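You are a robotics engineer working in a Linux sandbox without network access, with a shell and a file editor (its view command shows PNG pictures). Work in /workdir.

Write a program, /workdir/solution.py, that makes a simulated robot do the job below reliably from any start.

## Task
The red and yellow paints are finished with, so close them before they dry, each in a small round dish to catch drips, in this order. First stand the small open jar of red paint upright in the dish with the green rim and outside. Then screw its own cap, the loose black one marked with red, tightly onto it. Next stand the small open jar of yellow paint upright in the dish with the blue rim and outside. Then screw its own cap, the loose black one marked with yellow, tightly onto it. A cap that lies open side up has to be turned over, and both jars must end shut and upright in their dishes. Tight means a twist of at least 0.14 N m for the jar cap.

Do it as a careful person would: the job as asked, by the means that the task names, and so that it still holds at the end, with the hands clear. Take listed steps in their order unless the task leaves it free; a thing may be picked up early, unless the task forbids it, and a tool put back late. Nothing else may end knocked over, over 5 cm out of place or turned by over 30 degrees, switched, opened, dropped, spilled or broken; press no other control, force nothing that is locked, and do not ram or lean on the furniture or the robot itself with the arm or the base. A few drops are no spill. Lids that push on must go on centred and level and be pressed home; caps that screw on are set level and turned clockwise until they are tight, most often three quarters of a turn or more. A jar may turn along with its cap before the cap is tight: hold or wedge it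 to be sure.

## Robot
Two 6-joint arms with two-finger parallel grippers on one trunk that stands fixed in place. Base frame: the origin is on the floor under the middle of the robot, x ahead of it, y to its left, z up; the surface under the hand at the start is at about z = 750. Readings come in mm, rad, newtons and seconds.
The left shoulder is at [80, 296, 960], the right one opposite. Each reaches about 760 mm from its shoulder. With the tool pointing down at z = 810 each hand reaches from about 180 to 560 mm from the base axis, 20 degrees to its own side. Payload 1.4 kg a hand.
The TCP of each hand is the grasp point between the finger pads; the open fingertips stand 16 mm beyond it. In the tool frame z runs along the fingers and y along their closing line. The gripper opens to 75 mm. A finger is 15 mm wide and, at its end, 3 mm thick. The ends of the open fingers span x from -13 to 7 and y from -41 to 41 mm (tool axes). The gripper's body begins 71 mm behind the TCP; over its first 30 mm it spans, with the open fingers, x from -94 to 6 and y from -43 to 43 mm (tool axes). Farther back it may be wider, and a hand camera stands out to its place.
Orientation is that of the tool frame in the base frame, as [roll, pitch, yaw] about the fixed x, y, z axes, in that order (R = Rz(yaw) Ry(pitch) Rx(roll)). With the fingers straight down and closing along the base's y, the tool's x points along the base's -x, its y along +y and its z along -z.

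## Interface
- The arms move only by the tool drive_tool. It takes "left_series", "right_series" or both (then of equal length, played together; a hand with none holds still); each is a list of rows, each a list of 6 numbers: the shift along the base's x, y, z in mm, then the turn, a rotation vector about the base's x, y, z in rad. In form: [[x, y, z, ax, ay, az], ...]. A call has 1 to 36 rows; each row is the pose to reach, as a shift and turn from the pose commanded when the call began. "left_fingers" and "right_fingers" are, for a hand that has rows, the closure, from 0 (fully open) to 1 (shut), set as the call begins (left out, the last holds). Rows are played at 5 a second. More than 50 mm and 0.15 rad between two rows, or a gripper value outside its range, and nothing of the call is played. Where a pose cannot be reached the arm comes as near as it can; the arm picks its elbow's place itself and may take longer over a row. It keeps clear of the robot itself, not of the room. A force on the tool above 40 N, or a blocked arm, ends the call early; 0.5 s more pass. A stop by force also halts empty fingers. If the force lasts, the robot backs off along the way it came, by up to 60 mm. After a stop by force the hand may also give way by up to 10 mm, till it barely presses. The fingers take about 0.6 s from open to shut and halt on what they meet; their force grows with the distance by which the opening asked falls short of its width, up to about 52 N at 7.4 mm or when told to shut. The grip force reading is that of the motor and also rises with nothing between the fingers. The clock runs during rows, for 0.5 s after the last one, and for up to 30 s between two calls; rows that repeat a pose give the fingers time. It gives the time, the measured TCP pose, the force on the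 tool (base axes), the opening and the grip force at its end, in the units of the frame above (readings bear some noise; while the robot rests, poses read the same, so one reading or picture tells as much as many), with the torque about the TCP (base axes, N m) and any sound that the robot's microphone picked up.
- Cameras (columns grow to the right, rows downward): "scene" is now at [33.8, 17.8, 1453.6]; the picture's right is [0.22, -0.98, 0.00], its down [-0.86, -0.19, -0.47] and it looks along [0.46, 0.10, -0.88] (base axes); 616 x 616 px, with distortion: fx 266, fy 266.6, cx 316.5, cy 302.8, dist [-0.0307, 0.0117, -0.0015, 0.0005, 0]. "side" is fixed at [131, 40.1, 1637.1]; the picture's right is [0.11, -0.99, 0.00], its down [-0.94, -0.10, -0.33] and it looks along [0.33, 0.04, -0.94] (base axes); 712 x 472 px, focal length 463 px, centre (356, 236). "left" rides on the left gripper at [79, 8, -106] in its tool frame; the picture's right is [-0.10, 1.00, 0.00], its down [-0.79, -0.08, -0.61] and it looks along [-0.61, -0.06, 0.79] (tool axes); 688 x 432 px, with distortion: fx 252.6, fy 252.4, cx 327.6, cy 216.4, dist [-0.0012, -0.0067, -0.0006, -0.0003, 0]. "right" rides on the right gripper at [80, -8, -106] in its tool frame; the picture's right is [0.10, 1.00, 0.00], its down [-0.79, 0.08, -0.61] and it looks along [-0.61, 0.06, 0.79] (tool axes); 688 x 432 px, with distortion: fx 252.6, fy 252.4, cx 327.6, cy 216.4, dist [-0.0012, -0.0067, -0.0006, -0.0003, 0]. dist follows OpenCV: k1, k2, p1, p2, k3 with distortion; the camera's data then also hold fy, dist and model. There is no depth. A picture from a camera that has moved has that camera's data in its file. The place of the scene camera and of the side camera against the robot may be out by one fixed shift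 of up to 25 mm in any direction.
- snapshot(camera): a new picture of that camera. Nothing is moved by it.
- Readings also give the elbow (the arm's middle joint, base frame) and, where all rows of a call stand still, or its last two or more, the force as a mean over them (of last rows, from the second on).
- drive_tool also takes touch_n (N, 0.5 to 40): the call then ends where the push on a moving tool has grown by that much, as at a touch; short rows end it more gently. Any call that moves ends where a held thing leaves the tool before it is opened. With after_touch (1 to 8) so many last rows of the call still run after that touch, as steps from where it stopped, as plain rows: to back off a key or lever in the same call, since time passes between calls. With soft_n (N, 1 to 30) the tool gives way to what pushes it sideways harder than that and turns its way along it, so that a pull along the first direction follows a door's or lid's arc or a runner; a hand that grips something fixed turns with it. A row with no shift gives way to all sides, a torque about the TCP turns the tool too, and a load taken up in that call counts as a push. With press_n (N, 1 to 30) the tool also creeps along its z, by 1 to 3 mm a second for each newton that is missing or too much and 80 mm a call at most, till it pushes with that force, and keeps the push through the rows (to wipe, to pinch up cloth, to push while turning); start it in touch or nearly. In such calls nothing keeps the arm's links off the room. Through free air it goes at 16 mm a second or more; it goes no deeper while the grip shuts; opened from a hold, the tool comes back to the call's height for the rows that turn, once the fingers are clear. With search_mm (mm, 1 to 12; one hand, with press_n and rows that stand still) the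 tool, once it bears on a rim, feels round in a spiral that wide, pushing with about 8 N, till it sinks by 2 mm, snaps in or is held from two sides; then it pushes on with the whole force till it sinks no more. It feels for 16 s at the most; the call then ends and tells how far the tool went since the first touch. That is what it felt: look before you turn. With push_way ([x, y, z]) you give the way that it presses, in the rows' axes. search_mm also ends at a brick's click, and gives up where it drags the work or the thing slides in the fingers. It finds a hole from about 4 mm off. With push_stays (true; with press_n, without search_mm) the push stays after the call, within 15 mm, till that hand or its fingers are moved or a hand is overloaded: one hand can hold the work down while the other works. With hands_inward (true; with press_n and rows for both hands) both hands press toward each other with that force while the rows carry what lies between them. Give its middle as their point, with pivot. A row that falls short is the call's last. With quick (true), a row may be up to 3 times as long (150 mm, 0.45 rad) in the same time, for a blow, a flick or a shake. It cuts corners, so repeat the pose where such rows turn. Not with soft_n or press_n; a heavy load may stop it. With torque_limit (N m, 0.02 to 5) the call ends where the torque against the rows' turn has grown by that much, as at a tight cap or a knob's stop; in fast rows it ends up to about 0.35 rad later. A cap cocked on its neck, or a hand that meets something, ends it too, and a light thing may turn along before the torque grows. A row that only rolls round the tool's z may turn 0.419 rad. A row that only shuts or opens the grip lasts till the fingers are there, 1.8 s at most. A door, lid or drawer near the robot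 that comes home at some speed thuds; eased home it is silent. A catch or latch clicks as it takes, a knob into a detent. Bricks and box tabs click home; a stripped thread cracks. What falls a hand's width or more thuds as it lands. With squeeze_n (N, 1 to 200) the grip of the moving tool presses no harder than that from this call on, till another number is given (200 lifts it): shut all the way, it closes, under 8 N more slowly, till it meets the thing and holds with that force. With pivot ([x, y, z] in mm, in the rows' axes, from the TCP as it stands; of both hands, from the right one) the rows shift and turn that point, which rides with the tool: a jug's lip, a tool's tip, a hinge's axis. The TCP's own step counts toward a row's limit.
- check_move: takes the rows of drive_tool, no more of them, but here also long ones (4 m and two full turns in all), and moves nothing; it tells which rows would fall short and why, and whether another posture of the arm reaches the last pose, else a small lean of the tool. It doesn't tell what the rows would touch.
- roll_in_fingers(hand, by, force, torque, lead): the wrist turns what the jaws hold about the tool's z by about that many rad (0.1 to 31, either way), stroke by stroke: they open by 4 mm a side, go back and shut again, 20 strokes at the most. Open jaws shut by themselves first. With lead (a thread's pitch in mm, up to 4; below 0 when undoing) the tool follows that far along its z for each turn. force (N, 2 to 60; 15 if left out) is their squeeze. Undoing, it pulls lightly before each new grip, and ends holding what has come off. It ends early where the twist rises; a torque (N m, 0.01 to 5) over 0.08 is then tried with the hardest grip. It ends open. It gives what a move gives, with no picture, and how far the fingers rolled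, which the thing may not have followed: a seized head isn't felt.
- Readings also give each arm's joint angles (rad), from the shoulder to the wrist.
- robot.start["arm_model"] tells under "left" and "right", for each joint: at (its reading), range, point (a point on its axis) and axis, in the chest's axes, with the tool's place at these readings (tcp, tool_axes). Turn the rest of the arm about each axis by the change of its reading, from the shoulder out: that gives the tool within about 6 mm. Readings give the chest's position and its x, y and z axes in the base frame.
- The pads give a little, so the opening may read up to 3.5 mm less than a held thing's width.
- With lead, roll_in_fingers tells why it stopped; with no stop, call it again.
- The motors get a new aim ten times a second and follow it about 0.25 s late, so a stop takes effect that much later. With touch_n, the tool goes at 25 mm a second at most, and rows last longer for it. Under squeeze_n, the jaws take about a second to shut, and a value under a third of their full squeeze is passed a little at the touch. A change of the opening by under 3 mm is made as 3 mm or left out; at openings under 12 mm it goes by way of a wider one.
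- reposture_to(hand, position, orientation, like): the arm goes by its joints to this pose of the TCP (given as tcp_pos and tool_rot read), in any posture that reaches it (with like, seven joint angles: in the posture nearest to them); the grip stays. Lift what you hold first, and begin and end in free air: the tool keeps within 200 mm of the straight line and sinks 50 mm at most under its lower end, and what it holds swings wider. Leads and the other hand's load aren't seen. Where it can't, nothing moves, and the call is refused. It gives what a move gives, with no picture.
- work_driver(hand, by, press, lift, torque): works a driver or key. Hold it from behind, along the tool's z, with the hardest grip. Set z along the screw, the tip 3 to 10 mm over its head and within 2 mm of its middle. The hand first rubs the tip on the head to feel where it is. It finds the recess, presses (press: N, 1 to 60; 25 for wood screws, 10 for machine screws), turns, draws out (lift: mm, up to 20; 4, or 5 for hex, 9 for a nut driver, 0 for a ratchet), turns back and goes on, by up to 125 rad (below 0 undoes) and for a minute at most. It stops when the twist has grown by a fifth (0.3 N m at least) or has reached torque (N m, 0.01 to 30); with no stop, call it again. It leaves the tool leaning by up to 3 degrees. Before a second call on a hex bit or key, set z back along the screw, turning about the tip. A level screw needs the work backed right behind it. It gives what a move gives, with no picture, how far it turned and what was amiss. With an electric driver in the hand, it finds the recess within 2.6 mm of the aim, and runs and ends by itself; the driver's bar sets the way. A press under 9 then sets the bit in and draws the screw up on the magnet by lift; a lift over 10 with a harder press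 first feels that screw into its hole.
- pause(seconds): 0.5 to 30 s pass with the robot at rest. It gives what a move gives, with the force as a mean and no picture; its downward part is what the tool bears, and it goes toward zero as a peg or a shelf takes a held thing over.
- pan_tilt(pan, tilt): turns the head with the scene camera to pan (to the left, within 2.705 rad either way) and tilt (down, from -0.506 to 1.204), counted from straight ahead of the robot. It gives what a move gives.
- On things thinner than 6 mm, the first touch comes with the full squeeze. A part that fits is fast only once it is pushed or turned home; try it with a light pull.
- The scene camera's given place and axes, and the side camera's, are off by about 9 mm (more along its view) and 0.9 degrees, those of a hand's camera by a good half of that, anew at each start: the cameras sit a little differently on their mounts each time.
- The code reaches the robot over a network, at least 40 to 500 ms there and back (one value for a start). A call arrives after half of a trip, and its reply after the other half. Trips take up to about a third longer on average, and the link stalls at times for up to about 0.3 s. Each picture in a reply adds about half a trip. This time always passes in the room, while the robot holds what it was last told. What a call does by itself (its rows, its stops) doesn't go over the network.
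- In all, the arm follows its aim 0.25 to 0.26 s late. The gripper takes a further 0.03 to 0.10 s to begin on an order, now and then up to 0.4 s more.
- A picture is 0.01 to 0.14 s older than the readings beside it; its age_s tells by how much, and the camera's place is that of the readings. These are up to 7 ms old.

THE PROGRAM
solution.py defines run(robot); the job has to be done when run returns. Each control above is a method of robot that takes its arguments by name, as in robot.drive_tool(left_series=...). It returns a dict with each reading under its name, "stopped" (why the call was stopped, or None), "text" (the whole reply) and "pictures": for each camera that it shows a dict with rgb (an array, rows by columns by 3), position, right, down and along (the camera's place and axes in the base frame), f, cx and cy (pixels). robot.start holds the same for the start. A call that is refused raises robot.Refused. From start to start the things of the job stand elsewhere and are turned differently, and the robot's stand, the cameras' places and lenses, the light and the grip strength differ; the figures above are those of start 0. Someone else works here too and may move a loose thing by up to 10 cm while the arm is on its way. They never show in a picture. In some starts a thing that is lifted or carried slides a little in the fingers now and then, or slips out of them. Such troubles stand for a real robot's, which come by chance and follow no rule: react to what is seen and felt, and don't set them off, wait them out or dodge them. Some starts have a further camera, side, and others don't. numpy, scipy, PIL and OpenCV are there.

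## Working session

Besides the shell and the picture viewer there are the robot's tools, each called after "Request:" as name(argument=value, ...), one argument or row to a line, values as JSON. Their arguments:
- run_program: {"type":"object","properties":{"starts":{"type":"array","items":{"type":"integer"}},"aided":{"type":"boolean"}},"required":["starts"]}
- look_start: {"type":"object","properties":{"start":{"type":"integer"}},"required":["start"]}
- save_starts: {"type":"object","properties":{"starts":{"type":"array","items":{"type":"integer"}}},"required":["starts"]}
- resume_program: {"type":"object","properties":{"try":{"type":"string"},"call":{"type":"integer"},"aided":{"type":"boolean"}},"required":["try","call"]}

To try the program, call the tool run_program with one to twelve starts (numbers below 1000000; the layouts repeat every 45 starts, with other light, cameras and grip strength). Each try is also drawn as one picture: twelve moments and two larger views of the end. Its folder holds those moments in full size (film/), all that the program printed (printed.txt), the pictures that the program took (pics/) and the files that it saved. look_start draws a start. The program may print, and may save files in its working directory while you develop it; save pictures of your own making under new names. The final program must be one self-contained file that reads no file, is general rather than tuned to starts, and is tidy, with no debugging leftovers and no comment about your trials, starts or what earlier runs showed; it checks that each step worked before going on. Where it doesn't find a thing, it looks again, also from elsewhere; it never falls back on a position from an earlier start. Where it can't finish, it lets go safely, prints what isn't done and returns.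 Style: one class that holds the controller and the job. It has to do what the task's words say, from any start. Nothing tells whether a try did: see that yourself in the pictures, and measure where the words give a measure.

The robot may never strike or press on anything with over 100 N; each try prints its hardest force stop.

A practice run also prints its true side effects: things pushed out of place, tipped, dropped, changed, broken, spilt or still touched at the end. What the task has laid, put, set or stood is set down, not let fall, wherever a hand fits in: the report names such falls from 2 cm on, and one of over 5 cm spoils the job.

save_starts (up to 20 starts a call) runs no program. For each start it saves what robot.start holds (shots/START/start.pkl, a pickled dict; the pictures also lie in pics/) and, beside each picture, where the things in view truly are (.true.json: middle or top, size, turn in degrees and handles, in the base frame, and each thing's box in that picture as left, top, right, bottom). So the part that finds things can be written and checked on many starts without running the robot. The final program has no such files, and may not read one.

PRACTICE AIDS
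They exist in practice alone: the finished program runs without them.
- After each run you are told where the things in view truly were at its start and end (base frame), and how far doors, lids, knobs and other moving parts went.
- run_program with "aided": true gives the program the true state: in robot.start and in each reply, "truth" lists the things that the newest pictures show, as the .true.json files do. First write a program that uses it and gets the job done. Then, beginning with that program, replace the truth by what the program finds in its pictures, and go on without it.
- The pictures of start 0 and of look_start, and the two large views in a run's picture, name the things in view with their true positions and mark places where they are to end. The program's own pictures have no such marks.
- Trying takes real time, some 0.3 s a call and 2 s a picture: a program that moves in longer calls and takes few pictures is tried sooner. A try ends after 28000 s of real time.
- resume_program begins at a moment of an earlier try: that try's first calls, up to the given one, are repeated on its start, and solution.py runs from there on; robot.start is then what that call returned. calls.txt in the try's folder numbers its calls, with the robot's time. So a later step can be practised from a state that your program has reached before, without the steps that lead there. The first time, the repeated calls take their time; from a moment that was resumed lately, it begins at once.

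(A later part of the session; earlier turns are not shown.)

```bash
cd /workdir && ls && cat src/a_head.py src/b_arm.py
```

```text
__pycache__
ba.py
ba0.pkl
ba10.pkl
base.py
blob.py
blob2.py
blob_.py
cr.py
e1.py
e2.py
e3.py
e4.py
e5.py
e6.py
ed.py
feas.py
feas2.py
feas3.py
fing.py
fitk.py
fk2.py
ho.py
jr.py
kin.py
lab.py
lay.py
lg.sh
main.py
mk.sh
mont.py
off1.py
ortho.py
ov.py
pics
pj.py
pk.py
py
rect.py
runs
shots
solution.py
spots.py
src
src_old
start0
t1.py
t10.py
t11.py
t12.py
t13.py
t14.py
t2.py
t3.py
t4.py
t5.py
t6.py
t7.py
t8.py
t9.py
tips.py
v
vd.py
"""Stand the red and the yellow paint jar in their dishes and screw their caps on.

Lengths are in mm, angles in rad unless a name says degrees, all in the base frame.
The arms' readings are corrected with the paint spots on the table, which the
hand cameras map at the start and use as landmarks from then on.
"""
from contextlib import suppress
from functools import partial
from types import SimpleNamespace

import cv2
import numpy as np
from scipy import ndimage
from scipy.optimize import least_squares
from scipy.spatial.transform import Rotation

PAINTS = (("red", "green"), ("yellow", "blue"))     # paint and the colour of its dish
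TRIES = 3
SIDE = {"left": 1.0, "right": -1.0}
JOINTS = [0, 1, 3, 4, 5, 6]
UP = np.array([0.0, 0.0, 1.0])

TABLE = 750.0
JAR_R, JAR_H, NECK_R, MOUTH_R, SHOULDER_H = 16.0, 36.0, 14.2, 12.0, 26.0
CAP_R, CAP_H, LABEL_R = 15.7, 11.7, 11.45
CAP_LOOSE, CAP_HOME = 29.7, 27.0                    # of the cap's rim over the jar's foot
DISH_R, DISH_H, DISH_FLOOR = 42.0, 30.0, 8.0

SIZES = {"jar": (JAR_R, JAR_H + 3), "cap": (CAP_R, CAP_H), "dish": (DISH_R, DISH_H)}
TIP_HEIGHT = {"jar": 11.0, "cap": 2.0}              # of the fingertips over the foot of what they hold

OPEN, AJAR = 75.0, 46.0
LIGHT_PUSH, HARD_PUSH = 10.0, 35.0                  # N on the cap, which keep the jar from turning along
TIGHT = 0.15                                        # N m, a little over what is asked
HOVER = 70.0
JAR_LEANS, CAP_LEANS = (0, 15, 25, 35, 40, 45, 50), (30, 35, 40, 45)        # degrees
GRIP = np.array([0.0, 0.0, 9.0])                    # a held thing's axis runs through this point of the tool
FINGER_MARK = np.array([6.6, 38.5, 8.3])            # where an open finger looks 10 px wide
ELBOW = (0.54, 0.7, 2.52)                           # least bend (friction reads as a large force near it), working range
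TRUNK_R = 200.0                                     # the hands keep this far from the robot's axis
PLAY = np.array([3.0, 14.0, 7.0, 5.0, 4.0, 4.0]) * 1e-3      # lag of each joint by friction
STIFFNESS = np.array([70.0, 65.0, 68.0, 9.5, 9.5, 9.0])       # N m a rad
STEP = np.array([1.2, 1.5, 2.0, 2.5, 2.5, 6.0]) * 1e-3        # least joint move worth asking for

# x, y (towards the hand's own side), z, heading and lean in degrees
SURVEY = ((330, 200, 950, 0, 0), (400, 160, 890, 45, 0), (380, 120, 900, -70, 0),
          (450, 70, 900, -60, 30), (560, 40, 890, -5, 40), (540, 130, 900, -20, 25))
PARK = (230, 400, 980, 0, 0)
# Hooking a cap onto the neck: its tilt in degrees, and how far the lowest point of its rim is outside of
# the neck and under the neck's top. The light jar is drawn along and so centres itself in the cap.
HOOK = ((20, 5, -4), (20, 5, 3), (20, -1.5, 3), (14, -4.5, 3), (4, -9, 3), (0, -10, 4.5), (0, -9, 11))
POSTURES = {"down": (0.4, 0.8, 1.6, 0.4, 1.57, 0.0), "give": (0.2, 1.1, 1.2, 1.0, 0.55, 1.4),
            "take": (0.45, 1.0, 1.75, -0.9, 0.7, 1.35)}


class Setback(Exception):
    """A step did not work out; it may be tried again."""


# ---------------------------------------------------------------- geometry

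def turn(vector):
    return Rotation.from_rotvec(vector).as_matrix()


def turn_between(to, start):
    return Rotation.from_matrix(to @ start.T).as_rotvec()


def unit(v):
    return v / np.linalg.norm(v, axis=-1, keepdims=True)


def wrap(angle):
    return (angle + np.pi) % (2 * np.pi) - np.pi


def ramp(x, zero, one):
    return np.clip((x - zero) / (one - zero), 0, 1)


def tool_turn(heading, lean=0.0):
    """Fingers down, then leaning towards the heading, with the camera behind them."""
    return turn(heading * UP) @ turn([0, -lean, 0]) @ np.diag([-1.0, 1.0, -1.0])


def grip_pose(foot, heading, lean, tip_height):
    """The tool's pose for holding an upright thing that stands on this foot."""
    R = tool_turn(heading, lean)
    return foot + (tip_height + 7 * (np.sin(lean) + np.cos(lean))) * UP - R @ GRIP, R


def ring(radius, height, first=0, last=345, count=24):
    a = np.radians(np.linspace(first, last, count))
    return np.c_[radius * np.cos(a), radius * np.sin(a), np.full(count, float(height))]


def square(middle, half):
    return middle[0] + np.array([-half, half + 1]), middle[1] + np.array([-half, half + 1])


def finger_points(width):
    """Points on the outside of both fingers, in the tool frame."""
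    points = []
    for z, back, thick in ((16, -8, 2), (8, -16, 3.5), (0, -24, 5), (-8, -32, 7), (-16, -40, 9),
                           (-28, -56, 15), (-42, -86, 26)):
        points += [[x, side * (width / 2 + t), z] for x in np.linspace(7, back, 4)
                   for t in (0, thick) for side in (1, -1)]
    return np.array(points)


def hand_points(width, camera):
    """Points on the outside of the whole hand, in the tool frame."""
    half = max(45, width / 2 + 28)
    body = [[x, y, z] for x in (7, -44, -94) for y in (-half, 0, half) for z in (-50, -75)]
    stalk = [[x, camera[1], -110] for x in (0, 20, 40, 60)]
    lens = [84, camera[1], -110] + 16 * np.r_[np.eye(3), -np.eye(3)]
    wrist = [ring(r, z, 0, 315, 8) + [-44, 0, 0] for r, z in ((30, -130), (45, -180), (45, -250))]
    return np.vstack([finger_points(width), body, stalk, lens, *wrist])


def clearance(points, posts):
    """The distance from each point to the nearest of some upright posts (x, y, radius, top)."""
    beside = np.linalg.norm(points[:, None, :2] - posts[:, :2], axis=2) - posts[:, 2]
    return np.maximum(beside, points[:, None, 2] - posts[:, 3]).min(1, initial=np.inf)


# ---------------------------------------------------------------- pictures

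def make_view(camera, picture):
    axes = np.array([picture["right"], picture["down"], picture["along"]]).T
    matrix = np.array([[picture["f"], 0, picture["cx"]],
                       [0, picture.get("fy", picture["f"]), picture["cy"]], [0, 0, 1.0]])
    rgb = picture["rgb"].astype(np.float32)
    return SimpleNamespace(camera=camera, rgb=cv2.GaussianBlur(rgb, (0, 0), 0.6), matrix=matrix,
                           dist=np.array(picture.get("dist", np.zeros(5)), float),
                           p=np.array(picture["position"], float),
                           R=Rotation.from_matrix(axes).as_matrix(),
                           free=np.ones(rgb.shape[:2], np.float32), maps=None, joints=None)


def project(view, points):
    c = (points - view.p) @ view.R
    depth = np.maximum(c[..., 2], 1e-3)
    x, y = c[..., 0] / depth, c[..., 1] / depth
    k1, k2, p1, p2, k3 = view.dist
    r2 = np.minimum(x * x + y * y, 3.5)
    gain = 1 + r2 * (k1 + r2 * (k2 + r2 * k3))
    x, y = (x * gain + 2 * p1 * x * y + p2 * (r2 + 2 * x * x),
            y * gain + 2 * p2 * x * y + p1 * (r2 + 2 * y * y))
    m = view.matrix
    return np.stack([m[0, 2] + m[0, 0] * x, m[1, 2] + m[1, 1] * y], -1)


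def sample(image, pixels):
    """The image at pixels of shape (rows, columns, 2); zero outside of it."""
    pixels = np.clip(pixels, -9, 9999).astype(np.float32)
    return cv2.remap(image, pixels[..., 0], pixels[..., 1], cv2.INTER_LINEAR)


def table_grid(step, xs=(150, 850), ys=(-480, 480)):
    x, y = np.meshgrid(np.arange(*xs, step), np.arange(*ys, step), indexing="ij")
    return np.dstack([x, y, np.full(x.shape, TABLE)])


def log_colour(rgb):
    """Red over green, green over blue and brightness, as logarithms."""
    log = np.log(rgb + 8)
    return np.stack([log[..., 0] - log[..., 1], log[..., 1] - log[..., 2], log.mean(-1)], -1)


def colour_maps(view):
    """How much each pixel looks like each colour, judged against the table's wood."""
    if view.maps is not None:
        return view.maps
    colour = log_colour(view.rgb)
    pixels = project(view, table_grid(8.0))
    top = sample(colour, pixels)[sample(view.free, pixels) > 0.99]
    top = top[top[:, 2] > 4.3]
    wood = np.array([0.17, 0.25, 5.1])
    if len(top) > 50:
        warmth = top[:, 0] + top[:, 1]
        wood = np.median(top[warmth >= np.percentile(warmth, 45)], axis=0)
    a, b, light = np.moveaxis(colour - (wood - [0.17, 0.26, 0]).astype(np.float32), -1, 0)
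    hue, strength = np.arctan2(b, a), np.hypot(a, b)

    def tint(middle, half, least):
        return ramp(np.abs(wrap(hue - middle)), half + 0.12, half) * ramp(strength, least, 1.5 * least)

    dark = ramp(light, -0.55, -1.05)
    off_wood = np.hypot(a - 0.55 * np.clip(0.55 * a + 0.84 * b, 0, 0.4),
                        b - 0.84 * np.clip(0.55 * a + 0.84 * b, 0, 0.4))
    maps = {"red": tint(0.03, 0.3, 0.35), "yellow": tint(1.42, 0.22, 0.38),
            "green": tint(2.6, 0.6, 0.1), "blue": tint(-2.1, 0.7, 0.06),
            "dark": dark, "black": dark * ramp(strength, 0.6, 0.4),
            "pale": ramp(strength, 0.26, 0.16) * (1 - dark),
            "wood": tint(0.98, 0.25, 0.15) * ramp(strength, 0.6, 0.5) * ramp(light, -0.8, -0.5),
            "thing": np.maximum(dark, ramp(off_wood, 0.08, 0.18))}
    view.maps = {name: m.astype(np.float32) for name, m in maps.items()}
    return view.maps


def find_spots(view):
    """The paint spots in a view: their rays in the camera's axes, and their hues."""
    grid = table_grid(1.0, (120, 900), (-520, 520))
    pixels, way = project(view, grid), grid - view.p
    depth, drop = way @ view.R[:, 2], view.p[2] - TABLE
    usable = ((sample(view.free, pixels) > 0.99) & (depth > 10)
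              & (depth ** 2 < 6 * view.matrix[0, 0] * drop) & (np.linalg.norm(way, axis=2) < 4.5 * drop))
    usable = cv2.erode(usable.astype(np.uint8), np.ones((25, 25)), borderValue=0) > 0
    colour = cv2.GaussianBlur(log_colour(sample(view.rgb, pixels)) * np.float32([1, 0.6, 0.25]), (0, 0), 1.5)
    ground = cv2.medianBlur(cv2.medianBlur(colour[::3, ::3].copy(), 5)[::2, ::2].copy(), 5)
    ground = cv2.warpAffine(cv2.GaussianBlur(ground, (0, 0), 0.6), np.float32([[6, 0, 0], [0, 6, 0]]),
                            colour.shape[1::-1], borderMode=cv2.BORDER_REPLICATE)
    odd = colour - ground
    size, chroma = np.linalg.norm(odd, axis=2), np.linalg.norm(odd[..., :2], axis=2)
    peaks = ((chroma == cv2.dilate(chroma, np.ones((9, 9)))) & (chroma > 0.03) & (chroma < 0.45)
             & usable & (ground[..., 2] > 1.0))
    across = np.mgrid[-12:13, -12:13]
    places, hues = [], []
    for i, j in zip(*np.nonzero(peaks)):
        patch, peak = np.s_[i - 12:i + 13, j - 12:j + 13], chroma[i, j]
        share = odd[patch][..., :2] @ odd[i, j, :2] / peak ** 2
        labels = ndimage.label(share > 0.5)[0]
        spot = labels == labels[12, 12]
        if np.hypot(*across)[spot].max() > 11.5 or spot.sum() < 8:
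            continue
        around = ndimage.binary_dilation(spot, iterations=7) & ~ndimage.binary_dilation(spot, iterations=4)
        if (np.percentile(size[patch][around], 85) > min(0.035, 0.55 * peak)
                or size[patch][spot].max() > 2 * peak + 0.02):
            continue
        weight = np.minimum(share - 0.5, 0.3) * spot
        places.append(grid[i, j] + [*((across * weight).sum((1, 2)) / weight.sum()), 0])
        hues.append(np.arctan2(odd[i, j, 1], odd[i, j, 0]))
    return unit(np.reshape(places, (-1, 3)) - view.p) @ view.R, np.array(hues)


def finger_mark(grey, guess):
    """The pixel in the middle of a dark fingertip where it is 10 px wide, or None."""
    u, v = np.round(guess).astype(int)
    patch = grey[v - 30:v + 35, u - 32:u + 33]
    labels = ndimage.label(patch < 0.5 * (np.percentile(patch, 3) + np.median(patch[:20])))[0]
    if not labels[-1].any():
        return None
    finger = labels == np.bincount(labels[-1][labels[-1] > 0]).argmax()
    slope, cuts = np.gradient(patch, axis=1), []
    for row, line in enumerate(finger):
        columns = np.nonzero(line)[0]
        if 6 <= len(columns) <= 15 and columns[0] > 3 and columns[-1] < len(line) - 4:
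            edges = []
            for first, sign in ((columns[0] - 2, -1), (columns[-1] - 1, 1)):
                k = first + np.argmax(sign * slope[row, first:first + 4])
                a, b, c = sign * slope[row, k - 1:k + 2]
                edges.append(k + 0.5 * (a - c) / min(a - 2 * b + c, -1e-6))
            cuts.append([row, edges[1] - edges[0], np.mean(edges)])
    if len(cuts) < 6:
        return None
    rows, widths, middles = np.array(cuts).T
    taper = np.polyfit(rows, widths, 1)
    if not 0.5 < taper[0] < 1.2 or np.std(widths - np.polyval(taper, rows)) > 0.5:
        return None
    row = (10 - taper[1]) / taper[0]
    return np.array([np.polyval(np.polyfit(rows, middles, 1), row) + u - 32, row + v - 30])


def facing(view, feet, points):
    """Points about each foot, with their x axis towards the camera."""
    ahead = unit((view.p - feet) * [1, 1, 0] + [1e-6, 0, 0])
    return feet[:, None] + points @ np.stack([ahead, np.cross(UP, ahead), np.broadcast_to(UP, ahead.shape)], 1)


def probe(view, name, feet, points):
    """Mean of a colour map at points about each foot; nan where most are hidden or out of the picture."""
    pixels = project(view, facing(view, feet, points))
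    free = sample(view.free, pixels)
    mean = (sample(colour_maps(view)[name], pixels) * free).sum(1) / np.maximum(free.sum(1), 1e-6)
    return np.where(free.mean(1) > 0.6, mean, np.nan)


def likeness(view, kind, colour, feet):
    """From 0 to 1: how much the view looks as if such a thing stood on each foot."""
    def share(name, *rings):
        return probe(view, name, feet, np.vstack(rings))

    if kind == "jar":
        rim = share(colour, ring(13, JAR_H), ring(10.5, JAR_H, 90, 270, 9), ring(14, JAR_H - 4, -60, 60, 7))
        beyond = share(colour, ring(18, JAR_H, 90, 270, 13))
        return rim * (1 - 0.8 * beyond) * (1 - share("black", ring(15, JAR_H - 9, -60, 60, 9)))
    if kind == "cap":
        wall = share("dark", ring(14.5, CAP_H), *(ring(CAP_R, h, -60, 60, 9) for h in (3, 7)))
        beyond = share("dark", ring(19.5, CAP_H, 90, 270, 13), ring(21, 0, -70, 70, 9))
        top = share(colour, ring(3, CAP_H, 0, 300, 6), ring(7, CAP_H, 0, 330, 12), ring(10, CAP_H))
        black = share("black", ring(CAP_R, 6, -60, 60, 9))
        return wall * (1 - 0.8 * beyond) * ramp(top, 0.03, 0.3) * ramp(black, 0.1, 0.5)
    inside = share("pale", ring(37, DISH_H), ring(31, DISH_H))
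    wall = np.nan_to_num(share(colour, ring(DISH_R - 0.5, DISH_H - 2, -75, 75, 15)))
    return inside * (1 - share("pale", ring(46, DISH_H)) * (1 - 0.7 * wall))


def joint_likeness(views, kind, colour, feet):
    """The likeness over all the views that show each foot."""
    scores = np.array([likeness(view, kind, colour, feet) for view in views])
    return np.nansum(scores, axis=0) / np.maximum(np.isfinite(scores).sum(0), 1)
< truncated lines 368-393 >
...    centres = centre + steps @ ways
        pixels = project(view, centres[:, None] + points)
        change = sample(view.rgb, pixels + normals) - sample(view.rgb, pixels - normals)
        edge = np.linalg.norm(change, axis=2) if darker is None else np.maximum(change.sum(2) * darker, 0) / 1.7
        scores = (np.sqrt(edge + 4) * free).sum(1)
        centre = centres[scores.argmax()]
    return centre, ((edge[scores.argmax()] > 15) * free).sum() / len(free)


def sharpen(view, kind, foot):
    """The exact foot of a thing that stands near the given one."""
    level = np.eye(3)[:2]
    if kind == "jar":
        arcs = [(MOUTH_R, 0, 0, 354), (NECK_R, 0, 90, 270)]
        top = foot + JAR_H * UP
        return fit_edges(view, top, *circle_edges(view, top, UP, arcs), level, 3)[0] - JAR_H * UP
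    if kind == "cap":
        arcs = [(CAP_R, CAP_H / 2, 85, 275), (CAP_R, -CAP_H / 2, -85, 85)]
        middle = foot + CAP_H / 2 * UP
        return fit_edges(view, middle, *circle_edges(view, middle, UP, arcs), level, 3, 1)[0] - CAP_H / 2 * UP
    top = foot + DISH_H * UP
    arcs = [(DISH_R - 1.5, 0, 0, 354), (DISH_R, 0, 90, 270)]
    return fit_edges(view, top, *circle_edges(view, top, UP, arcs), level, 4)[0] - DISH_H * UP


def shows_label(view, foot):
    """Whether the cap on this foot has its closed side up; else its dark inner wall shows at the far side."""
    def brightness(*rings):
        pixels = project(view, facing(view, foot[None], np.vstack(rings)))
        return np.median(sample(view.rgb, pixels).max(2))

    far = brightness(*(ring(radius, CAP_H, 150, 210, 7) for radius in (9, 10)))
    return far > 0.6 * brightness(*(ring(radius, CAP_H, -90, 90, 13) for radius in (3, 6, 9)))


def bareness(views, feet):
    """From 0 to 1: how much of the table about each foot looks like bare wood."""
    disc = np.vstack([ring(6, 0, 0, 300, 6), ring(13, 0, 0, 330, 12), ring(20, 0)])
    shares = np.array([probe(view, "wood", feet, disc) for view in views])
    return np.nansum(shares, axis=0) / np.maximum(np.isfinite(shares).sum(0), 1)


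class PaintCloser:
    """The controller of both arms and the job that they do."""

    def __init__(self, robot):
        self.robot = robot
        self.reading = robot.start
        self.arms = {hand: self.make_arm(hand) for hand in SIDE}
        self.spots, self.hues = np.zeros((0, 3)), np.zeros(0)
        self.lift = 0.0             # how much higher the arms stand over the table than they are told to
        self.scene_pose = None
        self.things = {}            # (kind, colour): the middle of its foot
        self.clutter = np.zeros((0, 4))
        self.bare = np.zeros((0, 3))

    # ------------------------------------------------------------ the arms' model

    def make_arm(self, hand):
        start = self.robot.start
        model, chest = start["arm_model"][hand], np.array(start["chest position"])
        p, R = self.read_pose(hand)
        camera = make_view(hand, start["pictures"][hand])
        told = ((camera.p - p) @ R, R.T @ camera.R)
        at, limits = np.array(model["at"])[JOINTS], np.array(model["range"])[JOINTS]
        limits[2, 0] = ELBOW[0]
        return SimpleNamespace(
            at=at, limits=limits, points=np.array(model["point"])[JOINTS] + chest,
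            axes=unit(np.array(model["axis"])[JOINTS]), tcp=np.array(model["tcp"]) + chest,
            tool=Rotation.from_matrix(np.array(model["tool_axes"]).T).as_matrix(),
            told_mount=told, mount=told, zero=np.zeros(6), fixes=[], fix_weights=None,
            joints=at.copy(), aim=at.copy(), aim_pose=(p, R), lag=np.array([-PLAY, PLAY]),
            strain=np.zeros(6), width=OPEN, load=None)

    def read_pose(self, hand):
        return (np.array(self.reading[hand + "_tcp_pos"]),
                Rotation.from_euler("xyz", self.reading[hand + "_tool_rot"]).as_matrix())

    def chain(self, hand, joints):
        """The tool's place, axes and Jacobian by the arm's plain model."""
        arm = self.arms[hand]
        R, shift, points, axes = np.eye(3), np.zeros(3), [], []
        for point, axis, step in zip(arm.points, arm.axes, turn(arm.axes * (joints - arm.at)[:, None])):
            points.append(R @ point + shift)
            axes.append(R @ axis)
            shift, R = shift + R @ (point - step @ point), R @ step
        p = R @ arm.tcp + shift
        return p, R @ arm.tool, np.vstack([np.cross(axes, p - points).T, np.transpose(axes)])

    def true_chain(self, hand, joints):
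        """The same with the joints' true zeros and what the cameras found at postures like this."""
        arm = self.arms[hand]
        p, R, jacobian = self.chain(hand, joints + arm.zero)
        p = p + self.lift * UP
        if arm.fixes:
            fix = self.kinship(joints[None], np.array([f[0] for f in arm.fixes]))[0] @ arm.fix_weights
            p, R = p + fix[:3], turn(fix[3:]) @ R
        return p, R, jacobian

    @staticmethod
    def kinship(a, b):
        gap = (((a[:, None] - b) * [1, 1, 1, 0.7, 0.7, 0.4]) ** 2).sum(2)
        return np.exp(-gap / 0.5) + 0.3 * np.exp(-gap / 0.02)

    def add_fix(self, hand, joints, p, R):
        """Remember where the tool truly was at these joint readings; older finds count less."""
        arm = self.arms[hand]
        model_p, model_R, _ = self.chain(hand, joints + arm.zero)
        arm.fixes.append((joints, np.r_[p - model_p - self.lift * UP, turn_between(R, model_R)]))
        postures, errors = (np.array(column) for column in zip(*arm.fixes))
        doubt = np.r_[np.full(len(postures) - 1, 0.2), 0.02]
        arm.fix_weights = np.linalg.solve(self.kinship(postures, postures) + np.diag(doubt), errors)

    def solve(self, hand, p, R, joints, chain=None):
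        """The joint readings for a pose of the tool, near the given ones; None if it is out of reach."""
        limits, scale = self.arms[hand].limits, np.array([1, 1, 1, 200, 200, 200])
        for _ in range(40):
            at_p, at_R, jacobian = (chain or self.true_chain)(hand, joints)
            error = np.r_[p - at_p, turn_between(R, at_R)] * scale
            if np.linalg.norm(error) < 0.03:
                return joints
            jacobian = jacobian * scale[:, None]
            step = np.linalg.solve(jacobian.T @ jacobian + 20 * np.eye(6), jacobian.T @ error)
            joints = joints + step * min(1, 0.4 / np.abs(step).max())
            if chain is None:
                joints = np.clip(joints, limits[:, 0] + 0.04, limits[:, 1] - 0.04)
        return None

    def posture(self, hand, p, R, like="down"):
        """The joint readings for a pose, elbow up, or None; and the angle that the arm has to spare there."""
        joints = self.solve(hand, p, R, np.array(POSTURES[like]))
        if joints is None:
            return None, -1.0
        limits = self.arms[hand].limits
        off_axis = np.linalg.norm((p + self.hand_points(hand, AJAR) @ R.T)[:, :2], axis=1).min()
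        return joints, min((joints - limits[:, 0]).min() - 0.04, (limits[:, 1] - joints).min() - 0.04,
                           joints[2] - ELBOW[1], ELBOW[2] - joints[2], (off_axis - TRUNK_R) / 100)

    def pose(self, hand):
        return self.true_chain(hand, self.arms[hand].joints)[:2]

    def heading_to(self, hand, p):
        """The heading of a place as seen from the hand's shoulder."""
        way = p - self.arms[hand].points[0]
        return np.arctan2(way[1], way[0])

    # ------------------------------------------------------------ moving

    def pace(self, hand, start, end):
        """How many rows at full speed a short way between two postures takes."""
        (start_p, start_R, _), (p, R, _) = self.chain(hand, start), self.chain(hand, end)
        return max(np.linalg.norm(p - start_p) / 32, np.linalg.norm(turn_between(R, start_R)) / 0.1)

    def send(self, hand, aims, **options):
        """Play joint aims as rows and take up the readings."""
        arm = self.arms[hand]
        aims = [a + share * (b - a) for a, b in zip([arm.aim] + aims, aims)
                for share in np.linspace(0, 1, 2 + int(0.75 * self.pace(hand, a, b)))[1:]]
        for first in range(0, len(aims), 36):
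            poses = [self.chain(hand, aim)[:2] for aim in aims[first:first + 36]]
            rows = [[*map(float, p - arm.aim_pose[0]), *map(float, turn_between(R, arm.aim_pose[1]))]
                    for p, R in poses]
            self.reading = self.robot.drive_tool(**{hand + "_series": rows}, **options)
            arm.aim, arm.aim_pose = aims[first:first + 36][-1], poses[-1]
            self.read_joints(hand)
            if self.reading["stopped"]:
                self.aim_here(hand)
                raise Setback(f"the {hand} arm {self.reading['stopped']}")

    def read_joints(self, hand):
        for name, arm in self.arms.items():
            arm.width = self.reading[name + "_width"]
        rough = np.array(self.reading[hand + "_joint angles"])[JOINTS]
        exact = self.solve(hand, *self.read_pose(hand), rough, self.chain)
        self.arms[hand].joints = rough if exact is None else exact

    def aim_here(self, hand):
        arm = self.arms[hand]
        arm.aim, arm.aim_pose, arm.strain = arm.joints, self.read_pose(hand), np.zeros(6)

    def give_up_move(self, hand):
        """The arm has fallen short of its aim: command it to where it is."""
        self.aim_here(hand)
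        self.reading = self.robot.reposture_to(
            hand=hand, position=self.reading[hand + "_tcp_pos"], orientation=self.reading[hand + "_tool_rot"],
            like=self.reading[hand + "_joint angles"])
        self.read_joints(hand)
        raise Setback(f"the {hand} arm does not get to its aim")

    def follow(self, hand, path, push=0.0, free=True):
        """Lead the joints along a path, ahead of it by their friction and by what a push downwards needs.

        In free air, how far they trail tells their friction for the next time.
        """
        arm = self.arms[hand]
        expected, lead, aims = arm.joints, arm.aim - arm.strain, []
        way = np.zeros(6)
        for joints in path:
            moves = np.abs(joints - expected) > STEP
            way = np.where(moves, np.sign(joints - expected), way)
            lead = np.where(moves | (way * (joints - expected) > 0), joints + np.where(way > 0, arm.lag[1], arm.lag[0]), lead)
            expected = np.where(moves, joints, expected)
            arm.strain = -push / 1000 * self.true_chain(hand, joints)[2][2] / STIFFNESS
            aims.append(lead + arm.strain)
        self.send(hand, aims + aims[-1:])
        if free:
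            if np.abs(arm.aim - arm.joints).max() > 0.07:
                self.give_up_move(hand)
            for k, sign in enumerate((-1, 1)):
                lag = sign * np.clip(sign * (arm.aim - arm.joints), -0.5 * PLAY, 3 * PLAY)
                arm.lag[k] += 0.4 * (way == sign) * (lag - arm.lag[k])

    @staticmethod
    def eased(length):
        """Shares of a way of so many rows at full speed, with a gentle start and end."""
        count = int(np.ceil(length + min(3, 2 * np.sqrt(length)) + 1e-6))
        speed = np.minimum(np.minimum(np.arange(1, count + 1), np.arange(count, 0, -1)), 4)
        return np.cumsum(speed) / speed.sum()

    def path(self, hand, poses):
        """The joints' path through poses of the tool."""
        path = [self.arms[hand].joints]
        for p, R in poses:
            path.append(self.solve(hand, p, R, path[-1]))
            if path[-1] is None:
                raise Setback(f"the {hand} arm cannot reach along its way")
        return path[1:]

    def line(self, hand, p, R, speed):
        """The joints' path for a straight way of the tool, at so many mm a row."""
        start_p, start_R = self.pose(hand)
        swing = turn_between(R, start_R)
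        shares = self.eased(max(np.linalg.norm(p - start_p), 300 * np.linalg.norm(swing)) / speed)
        return self.path(hand, [(start_p + share * (p - start_p), turn(share * swing) @ start_R) for share in shares])

    def move(self, hand, p, R=None, speed=25.0, within=None):
        """Move the tool straight to a true pose; with within, correct till it is that near."""
        R = self.pose(hand)[1] if R is None else R
        self.follow(hand, self.line(hand, p, R, speed))
        for _ in range(6 if within else 0):
            at_p, at_R = self.pose(hand)
            if np.linalg.norm(at_p - p) < within and np.linalg.norm(turn_between(R, at_R)) < 0.01 * within:
                break
            self.follow(hand, self.line(hand, p, R, speed))
        if within and np.linalg.norm(self.pose(hand)[0] - p) > 8:
            self.give_up_move(hand)

    def swing(self, hand, joints):
        """Go to a posture with all joints moving evenly."""
        start = self.arms[hand].joints
        stops = np.linspace(start, joints, 11)
        pace = max(self.pace(hand, a, b) for a, b in zip(stops, stops[1:]))
        self.follow(hand, [start + share * (joints - start) for share in self.eased(10 * pace)])

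    def travel(self, hand, p, R, like="down"):
        """Go to a pose in free air, by way of higher ones if something stands between."""
        goal = self.posture(hand, p, R, like)[0]
        if goal is None:
            raise Setback(f"the {hand} arm cannot reach {np.round(p)}")
        start, (start_p, start_R) = self.arms[hand].joints, self.pose(hand)
        body, posts = self.hand_points(hand), self.posts()

        def room(joints):
            at_p, at_R, _ = self.true_chain(hand, joints)
            points = at_p + body @ at_R.T
            return min(clearance(points, posts).min(), points[:, 2].min() - TABLE)

        needed = min(25, room(start) - 3, room(goal) - 3)
        for rise in (0, 30, 60, 100):
            stops = [self.solve(hand, start_p + rise * UP, start_R, start), self.solve(hand, p + rise * UP, R, goal)]
            stops = [own if stop is None else stop for stop, own in zip(stops, (start, goal))]
            if all(room(stops[0] + share * (stops[1] - stops[0])) > needed for share in np.linspace(0, 1, 20)):
                break
        for joints in stops + [goal]:
            if np.abs(joints - self.arms[hand].joints).max() > 0.03:
                self.swing(hand, joints)

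    def go_to(self, hand, station):
        x, y, z, heading, lean = station
        self.travel(hand, np.array([x, SIDE[hand] * y, z], float),
                    tool_turn(SIDE[hand] * np.radians(heading), np.radians(lean)))

    def grip(self, hand, width, force=200):
        """Set the fingers' opening; at 0 they shut with this force. Returns the opening that they reach."""
        rows = 8 if width == 0 else 3
        self.send(hand, [self.arms[hand].aim] * rows, squeeze_n=force, **{hand + "_fingers": 1 - width / OPEN})
        return self.arms[hand].width

    def hand_points(self, hand, width=None):
        arm = self.arms[hand]
        return hand_points(arm.width if width is None else width, arm.mount[0])
```

```bash
cd /workdir && cat src/c_see.py
```

```text
    # ------------------------------------------------------------ where the cameras are

    def take(self, camera):
        """A new picture, with its camera placed by the arm's model or as it was mapped."""
        view = make_view(camera, self.robot.snapshot(camera=camera)["pictures"][camera])
        if camera not in SIDE:
            if self.scene_pose:
                view.p, view.R = self.scene_pose
            return view
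        arm = self.arms[camera]
        R = view.R @ arm.told_mount[1].T
        joints = self.solve(camera, view.p - R @ arm.told_mount[0], R, arm.joints, self.chain)
        view.joints = arm.joints = arm.joints if joints is None else joints
        view.p, view.R = self.camera_pose(camera, view.joints)
        self.hide_hand(view, arm.width)
        return view

    def camera_pose(self, hand, joints):
        p, R, _ = self.true_chain(hand, joints)
        place, axes = self.arms[hand].mount
        return p + R @ place, R @ axes

    def tool_view(self, view):
        """The same picture with its camera placed in the tool frame."""
        place, axes = self.arms[view.camera].mount
        return SimpleNamespace(**{**vars(view), "p": place, "R": axes, "free": np.ones_like(view.free)})

    def hide_hand(self, view, width):
        """Mask the fingers and what they hold."""
        own, fingers, load = self.tool_view(view), finger_points(width), self.arms[view.camera].load
        parts = [fingers[side * fingers[:, 1] >= 0] for side in (1, -1)]
        if load:
            radius, height = SIZES[load.name[0]]
            parts.append(load.foot + circle_edges(own, load.foot, load.axis,
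                                                  [(radius, 0, 0, 354), (radius, height, 0, 354)])[0])
        hidden = np.zeros(view.free.shape, np.uint8)
        for part in parts:
            cv2.fillConvexPoly(hidden, cv2.convexHull(np.round(project(own, part)).astype(np.int32)), 1)
        hidden[int(project(own, np.array([7.0, 0, -45]))[1]):] = 1
        view.free = 1 - cv2.dilate(hidden, np.ones((5, 5))).astype(np.float32)

    def pair_spots(self, view, p, R, tolerance):
        """Which of a view's spots are which landmarks, if its camera is at this pose."""
        if not len(view.rays) or not len(self.spots):
            return np.zeros(0, int), np.zeros(0, int)
        gaps = np.linalg.norm(view.rays[:, None] - unit(self.spots - p) @ R, axis=2)
        gaps += np.abs(wrap(view.hues[:, None] - self.hues)) > 0.6
        own = np.nonzero(gaps.min(1) < tolerance)[0]
        return own, gaps.argmin(1)[own]

    def fit_camera(self, view, R, tolerances, doubt):
        """Fit a camera's pose to the landmarks, from the axes R on; doubt is that of the view's own pose.

        Returns the pose and how many spots agree with it.
        """
        x = np.r_[0, 0, 0, turn_between(R, view.R)]
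        pivot = view.p + 130 * view.R[:, 2]

        def pose(x):
            return pivot + x[:3] + turn(x[3:]) @ (view.p - pivot), turn(x[3:]) @ view.R

        def errors(x):
            p, R = pose(x)
            reach = np.linalg.norm(self.spots[known] - p, axis=1, keepdims=True)
            miss = ((self.spots[known] - p) / reach @ R - view.rays[own]) / np.hypot(0.001, 0.2 / reach)
            return np.r_[(miss / (1 + (miss ** 2).sum(1, keepdims=True) / 4) ** 0.35).ravel(),
                         x / np.repeat(doubt, 3)]

        x[:3] = (turn(x[3:]) - np.eye(3)) @ (pivot - view.p)
        for tolerance in tolerances:
            own, known = self.pair_spots(view, *pose(x), tolerance)
            x = least_squares(errors, x, x_scale=np.repeat([1, 0.005], 3), method="lm").x
        return *pose(x), len(self.pair_spots(view, *pose(x), 0.008)[0])

    def match_roughly(self, view):
        """Place a camera whose pose may be off by many degrees; True if enough spots agree."""
        seen, known = view.rays @ view.R.T, unit(self.spots - view.p)
        own, other = np.nonzero((np.linalg.norm(seen[:, None] - known, axis=2) < 0.28)
                                & (np.abs(wrap(view.hues[:, None] - self.hues)) < 0.5))
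        seen, known = seen[own], known[other]
        guesses = [turn(b * spin) @ turn(np.cross(a, b)) for a, b in zip(seen, known)
                   for spin in np.arange(-0.15, 0.16, 0.03)]
        guesses.sort(key=lambda g: -np.exp(-((seen @ g.T - known) ** 2).sum(1) / 0.02 ** 2).sum())
        fits = [self.fit_camera(view, g @ view.R, (0.035, 0.025, 0.015, 0.01), (20, 0.08)) for g in guesses[:8]]
        p, R, count = max(fits, key=lambda fit: fit[2], default=(None, None, 0))
        if count >= 7:
            view.p, view.R = p, R
        return count >= 7

    def add_spots(self, view):
        new = np.setdiff1d(np.arange(len(view.rays)), self.pair_spots(view, view.p, view.R, 0.025)[0])
        ways = view.rays[new] @ view.R.T
        self.spots = np.r_[self.spots, view.p + ways * (TABLE - view.p[2]) / ways[:, 2:]]
        self.hues = np.r_[self.hues, view.hues[new]]

    def find_mount(self, hand, views):
        """Place a hand's camera against its open fingertips."""
        own = self.tool_view(views[0])
        marks = FINGER_MARK * np.array([[1, 1, 1], [1, -1, 1]])
        for level in (70, 50, 100):
            grey = np.percentile([view.rgb.mean(2) for view in views], level, axis=0)
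            pixels = [finger_mark(grey, guess) for guess in project(own, marks)]
            if all(pixel is not None for pixel in pixels):
                shift = least_squares(lambda d: (project(own, marks - d) - pixels).ravel(), np.zeros(3)).x
                self.arms[hand].mount = (own.p + shift, own.R)
                return
        raise Setback(f"the {hand} camera does not show its fingertips clearly")

    def adjust(self, views, tolerance):
        """Fit the cameras, the landmarks, the joints' zeros and the cameras' tilts to each other."""
        pairs = [self.pair_spots(view, view.p, view.R, tolerance) for view in views]
        counts = np.bincount(np.concatenate([known for _, known in pairs]), minlength=len(self.spots))
        first_spot = 6 * len(views)
        first_arm = {"left": first_spot + 2 * len(counts), "right": first_spot + 2 * len(counts) + 9}
        size = first_arm["right"] + 10
        for _ in range(6):
            normal, slope = 1e-4 * np.eye(size), np.zeros(size)

            def add(error, columns, jacobian, doubt):
                error, jacobian = error / doubt, jacobian / np.reshape(doubt, (-1, 1))
                normal[np.ix_(columns, columns)] += jacobian.T @ jacobian
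                slope[columns] += jacobian.T @ error

            for k, (view, (own, known)) in enumerate(zip(views, pairs)):
                columns = list(range(6 * k, 6 * k + 6))
                for ray, j in zip(view.rays[own] @ view.R.T, known):
                    reach = np.linalg.norm(self.spots[j] - view.p)
                    way = (self.spots[j] - view.p) / reach
                    across = (np.eye(3) - np.outer(way, way)) / reach
                    add(way - ray, columns + [first_spot + 2 * j, first_spot + 2 * j + 1],
                        np.c_[-across, np.cross(np.eye(3), ray).T * -1, across[:, :2]],
                        np.hypot(0.001, np.linalg.norm(way - ray) / 1.5))
                if view.camera not in SIDE:
                    add(np.r_[view.p - view.told[0], turn_between(view.R, view.told[1])], columns,
                        np.eye(6), np.repeat([25, 0.03], 3))
                    continue
                arm, first = self.arms[view.camera], first_arm[view.camera]
                p, R = self.camera_pose(view.camera, view.joints)
                tcp, _, jacobian = self.true_chain(view.camera, view.joints)
                jacobian[:3] += np.cross(jacobian[3:].T, p - tcp).T
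                tilt = np.r_[np.cross(R.T, p - tcp).T, R]
                add(np.r_[view.p - p, turn_between(view.R, R)], columns + list(range(first, first + 9)) + [size - 1],
                    np.c_[np.eye(6), -jacobian, -tilt, -np.eye(6)[2]], np.repeat([1.2, 0.005], 3))
            for hand, first in first_arm.items():
                arm = self.arms[hand]
                add(np.r_[arm.zero, turn_between(arm.told_mount[1].T, arm.mount[1].T)], list(range(first, first + 9)),
                    np.eye(9), np.array([0.02, 0.02, 0.02, 0.06, 0.06, 0.06, 0.008, 0.008, 0.008]))
            add(np.array([self.lift]), [size - 1], np.eye(1), 5.0)

            step = -np.linalg.solve(normal, slope)
            for view, change in zip(views, step[:first_spot].reshape(-1, 6)):
                view.p, view.R = view.p + change[:3], turn(change[3:]) @ view.R
            self.spots[:, :2] += step[first_spot:first_arm["left"]].reshape(-1, 2)
            self.lift += step[-1]
            for hand, first in first_arm.items():
                arm = self.arms[hand]
                tilt = turn(arm.mount[1] @ step[first + 6:first + 9])
                anchor = FINGER_MARK * [1, 0, 1]
                arm.zero = arm.zero + step[first:first + 6]
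                arm.mount = (anchor + tilt @ (arm.mount[0] - anchor), tilt @ arm.mount[1])
        self.spots, self.hues = self.spots[counts >= 2], self.hues[counts >= 2]

    def note_fix(self, view):
        place, axes = self.arms[view.camera].mount
        R = view.R @ axes.T
        self.add_fix(view.camera, view.joints, view.p - R @ place, R)

    def map_table(self, scene, hand_views):
        """Map the table's spots and calibrate both arms by them; returns the views that were placed."""
        for hand, views in hand_views.items():
            self.find_mount(hand, views)
            for view in views:
                self.hide_hand(view, OPEN)
        views = [scene] + [view for views in hand_views.values() for view in views]
        for view in views:
            view.told = (view.p, view.R)
            view.rays, view.hues = find_spots(view)
        self.spots, self.hues = np.zeros((0, 3)), np.zeros(0)
        self.add_spots(scene)
        placed = [scene]
        for view in 2 * views[1:]:
            if not any(view is other for other in placed) and self.match_roughly(view):
                self.add_spots(view)
                placed.append(view)
        if any(sum(view.camera == hand for view in placed) < 3 for hand in SIDE):
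            raise Setback("the hand cameras find too few landmarks on the table")
        self.adjust(placed, 0.02)
        for view in placed:
            view.rays, view.hues = find_spots(view)
            self.add_spots(view)
        self.adjust(placed, 0.012)
        self.adjust(placed, 0.006)
        self.scene_pose = (scene.p, scene.R)
        for view in placed[1:]:
            self.note_fix(view)
        return placed

    def survey(self, shift):
        """Look over the table with all cameras, from stations shifted by so much; the arms end parked."""
        for hand in SIDE:
            self.go_to(hand, PARK)
            self.grip(hand, OPEN)
        self.robot.pan_tilt(pan=0.0, tilt=1.05)
        scene, hand_views = self.take("scene"), {hand: [] for hand in SIDE}
        for hand, views in hand_views.items():
            for station in SURVEY:
                self.go_to(hand, station + shift)
                views.append(self.look(hand) if self.scene_pose else self.take(hand))
            self.go_to(hand, PARK)
        if self.scene_pose:
            return [scene] + hand_views["left"] + hand_views["right"]
        return self.map_table(scene, hand_views)

    def look(self, hand):
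        """A picture of a hand's camera, placed by the landmarks; it also corrects the arm's model."""
        view = self.take(hand)
        view.rays, view.hues = find_spots(view)
        p, R, view.agree = self.fit_camera(view, view.R, (0.035, 0.02, 0.01), (1.5, 0.008))
        if view.agree >= 3:
            view.p, view.R = p, R
            self.note_fix(view)
        return view

    # ------------------------------------------------------------ where the things are

    @staticmethod
    def scan(views, kind, colour, xs, ys, height=TABLE, step=2.0):
        """The feet in a range, and how much the views look as if such a thing stood on each."""
        feet = table_grid(step, xs, ys).reshape(-1, 3) + (height - TABLE) * UP
        parts = np.array_split(feet, len(feet) // 5000 + 1)
        return feet, np.concatenate([joint_likeness(views, kind, colour, part) for part in parts])

    def find_near(self, view, kind, colour, foot, reach=12):
        """The exact foot of a thing near the given one, or None if the view does not show it there."""
        feet, scores = self.scan([view], kind, colour, *square(foot, reach), foot[2], 1.0)
        if scores.max() < 0.45:
            return None
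        return sharpen(view, kind, feet[scores > 0.95 * scores.max()].mean(0))

    def find_within(self, views, kind, colour, xs=(190, 780), ys=(-360, 360), height=TABLE):
        """The foot of a thing wherever it is in a range, or None."""
        feet, scores = self.scan(views, kind, colour, xs, ys, height, 4.0 if kind == "dish" else 3.0)
        found = []
        while scores.max() > 0.3 and len(found) < 4:
            foot = feet[scores.argmax()]
            scores[np.linalg.norm(feet - foot, axis=1) < (60 if kind == "dish" else 20)] = 0
            near, close = self.scan(views, kind, colour, *square(foot, 5), height, 1.0)
            foot, score = near[close > 0.97 * close.max()].mean(0), close.max()
            if kind == "dish":
                score *= self.dish_colour(views, colour, foot)
            found.append((score, foot))
        score, foot = max(found, key=lambda item: item[0], default=(0, None))
        return foot if score > 0.35 else None

    @staticmethod
    def dish_colour(views, colour, foot):
        """From 0 to 1: how clearly the dish at this foot has a rim and an outside of this colour."""
        outside = np.vstack([ring(DISH_R - 0.5, DISH_H), ring(DISH_R - 1, DISH_H - 4, -70, 70, 12),
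                             ring(DISH_R - 3, DISH_H - 9, -70, 70, 12)])
        shares = {name: np.nan_to_num([probe(view, name, foot[None], outside)[0] for view in views]).max()
                  for _, name in PAINTS}
        return ramp(shares[colour], 0, 0.08) * shares[colour] / (sum(shares.values()) + 1e-6)

    def map_clutter(self, views):
        """Thin posts wherever no view sees through to the table, other than at the things of the job."""
        grid = table_grid(4.0, (230, 800), (-450, 450))

        def filled(height):
            shown, clear = 0, 0
            for view in views:
                pixels = project(view, grid + height * UP)
                seen = sample(view.free, pixels) > 0.99
                thing = sample(cv2.dilate(colour_maps(view)["thing"], np.ones((3, 3))), pixels)
                shown, clear = shown + seen, clear + (seen & (thing < 0.4))
            cells = ndimage.binary_closing((shown >= 3) & (clear <= 0.15 * shown), np.ones((3, 3)))
            return ndimage.binary_opening(cells, np.ones((3, 3)))

        low, tall = filled(9), filled(29)
        tops = np.maximum(low * CAP_H, (tall | low & ndimage.binary_dilation(tall, iterations=4)) * (JAR_H + 3))
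        for (kind, _), foot in self.things.items():
            tops[np.linalg.norm(grid - foot, axis=2) < SIZES[kind][0] + (15 if kind == "dish" else 4)] = 0
        self.clutter = np.c_[grid[tops > 0][:, :2], np.full((tops > 0).sum(), 1.5), TABLE + tops[tops > 0]]

    def posts(self, *but):
        """All that stands on the table as posts (x, y, radius, top), but for the given things."""
        own = [[*foot[:2], SIZES[name[0]][0], foot[2] + SIZES[name[0]][1]]
               for name, foot in self.things.items() if name not in but]
        return np.r_[self.clutter, np.reshape(own, (-1, 4))]

    def take_stock(self, views):
        """Find the things of the job afresh, however far it has got, and all else that is in the way."""
        self.things = {}
        for paint, colour in PAINTS:
            dish, jar, cap = self.find_within(views, "dish", colour), None, None
            if dish is not None:
                inside = square(dish, 20)
                cap = self.find_within(views, "cap", paint, *inside, TABLE + DISH_FLOOR + CAP_HOME + 1)
                jar = (self.find_within(views, "jar", paint, *inside, TABLE + DISH_FLOOR) if cap is None
                       else cap - (CAP_HOME + 1) * UP)
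            for name, foot in ((("dish", colour), dish), (("jar", paint), jar), (("cap", paint), cap)):
                if foot is None and name[0] != "dish":
                    foot = self.find_within(views, *name)
                if foot is not None:
                    self.things[name] = foot
        self.map_clutter(views)
        feet = table_grid(10.0, (260, 520), (-240, 241)).reshape(-1, 3)
        self.bare = feet[bareness(views, feet) > 0.7]
```

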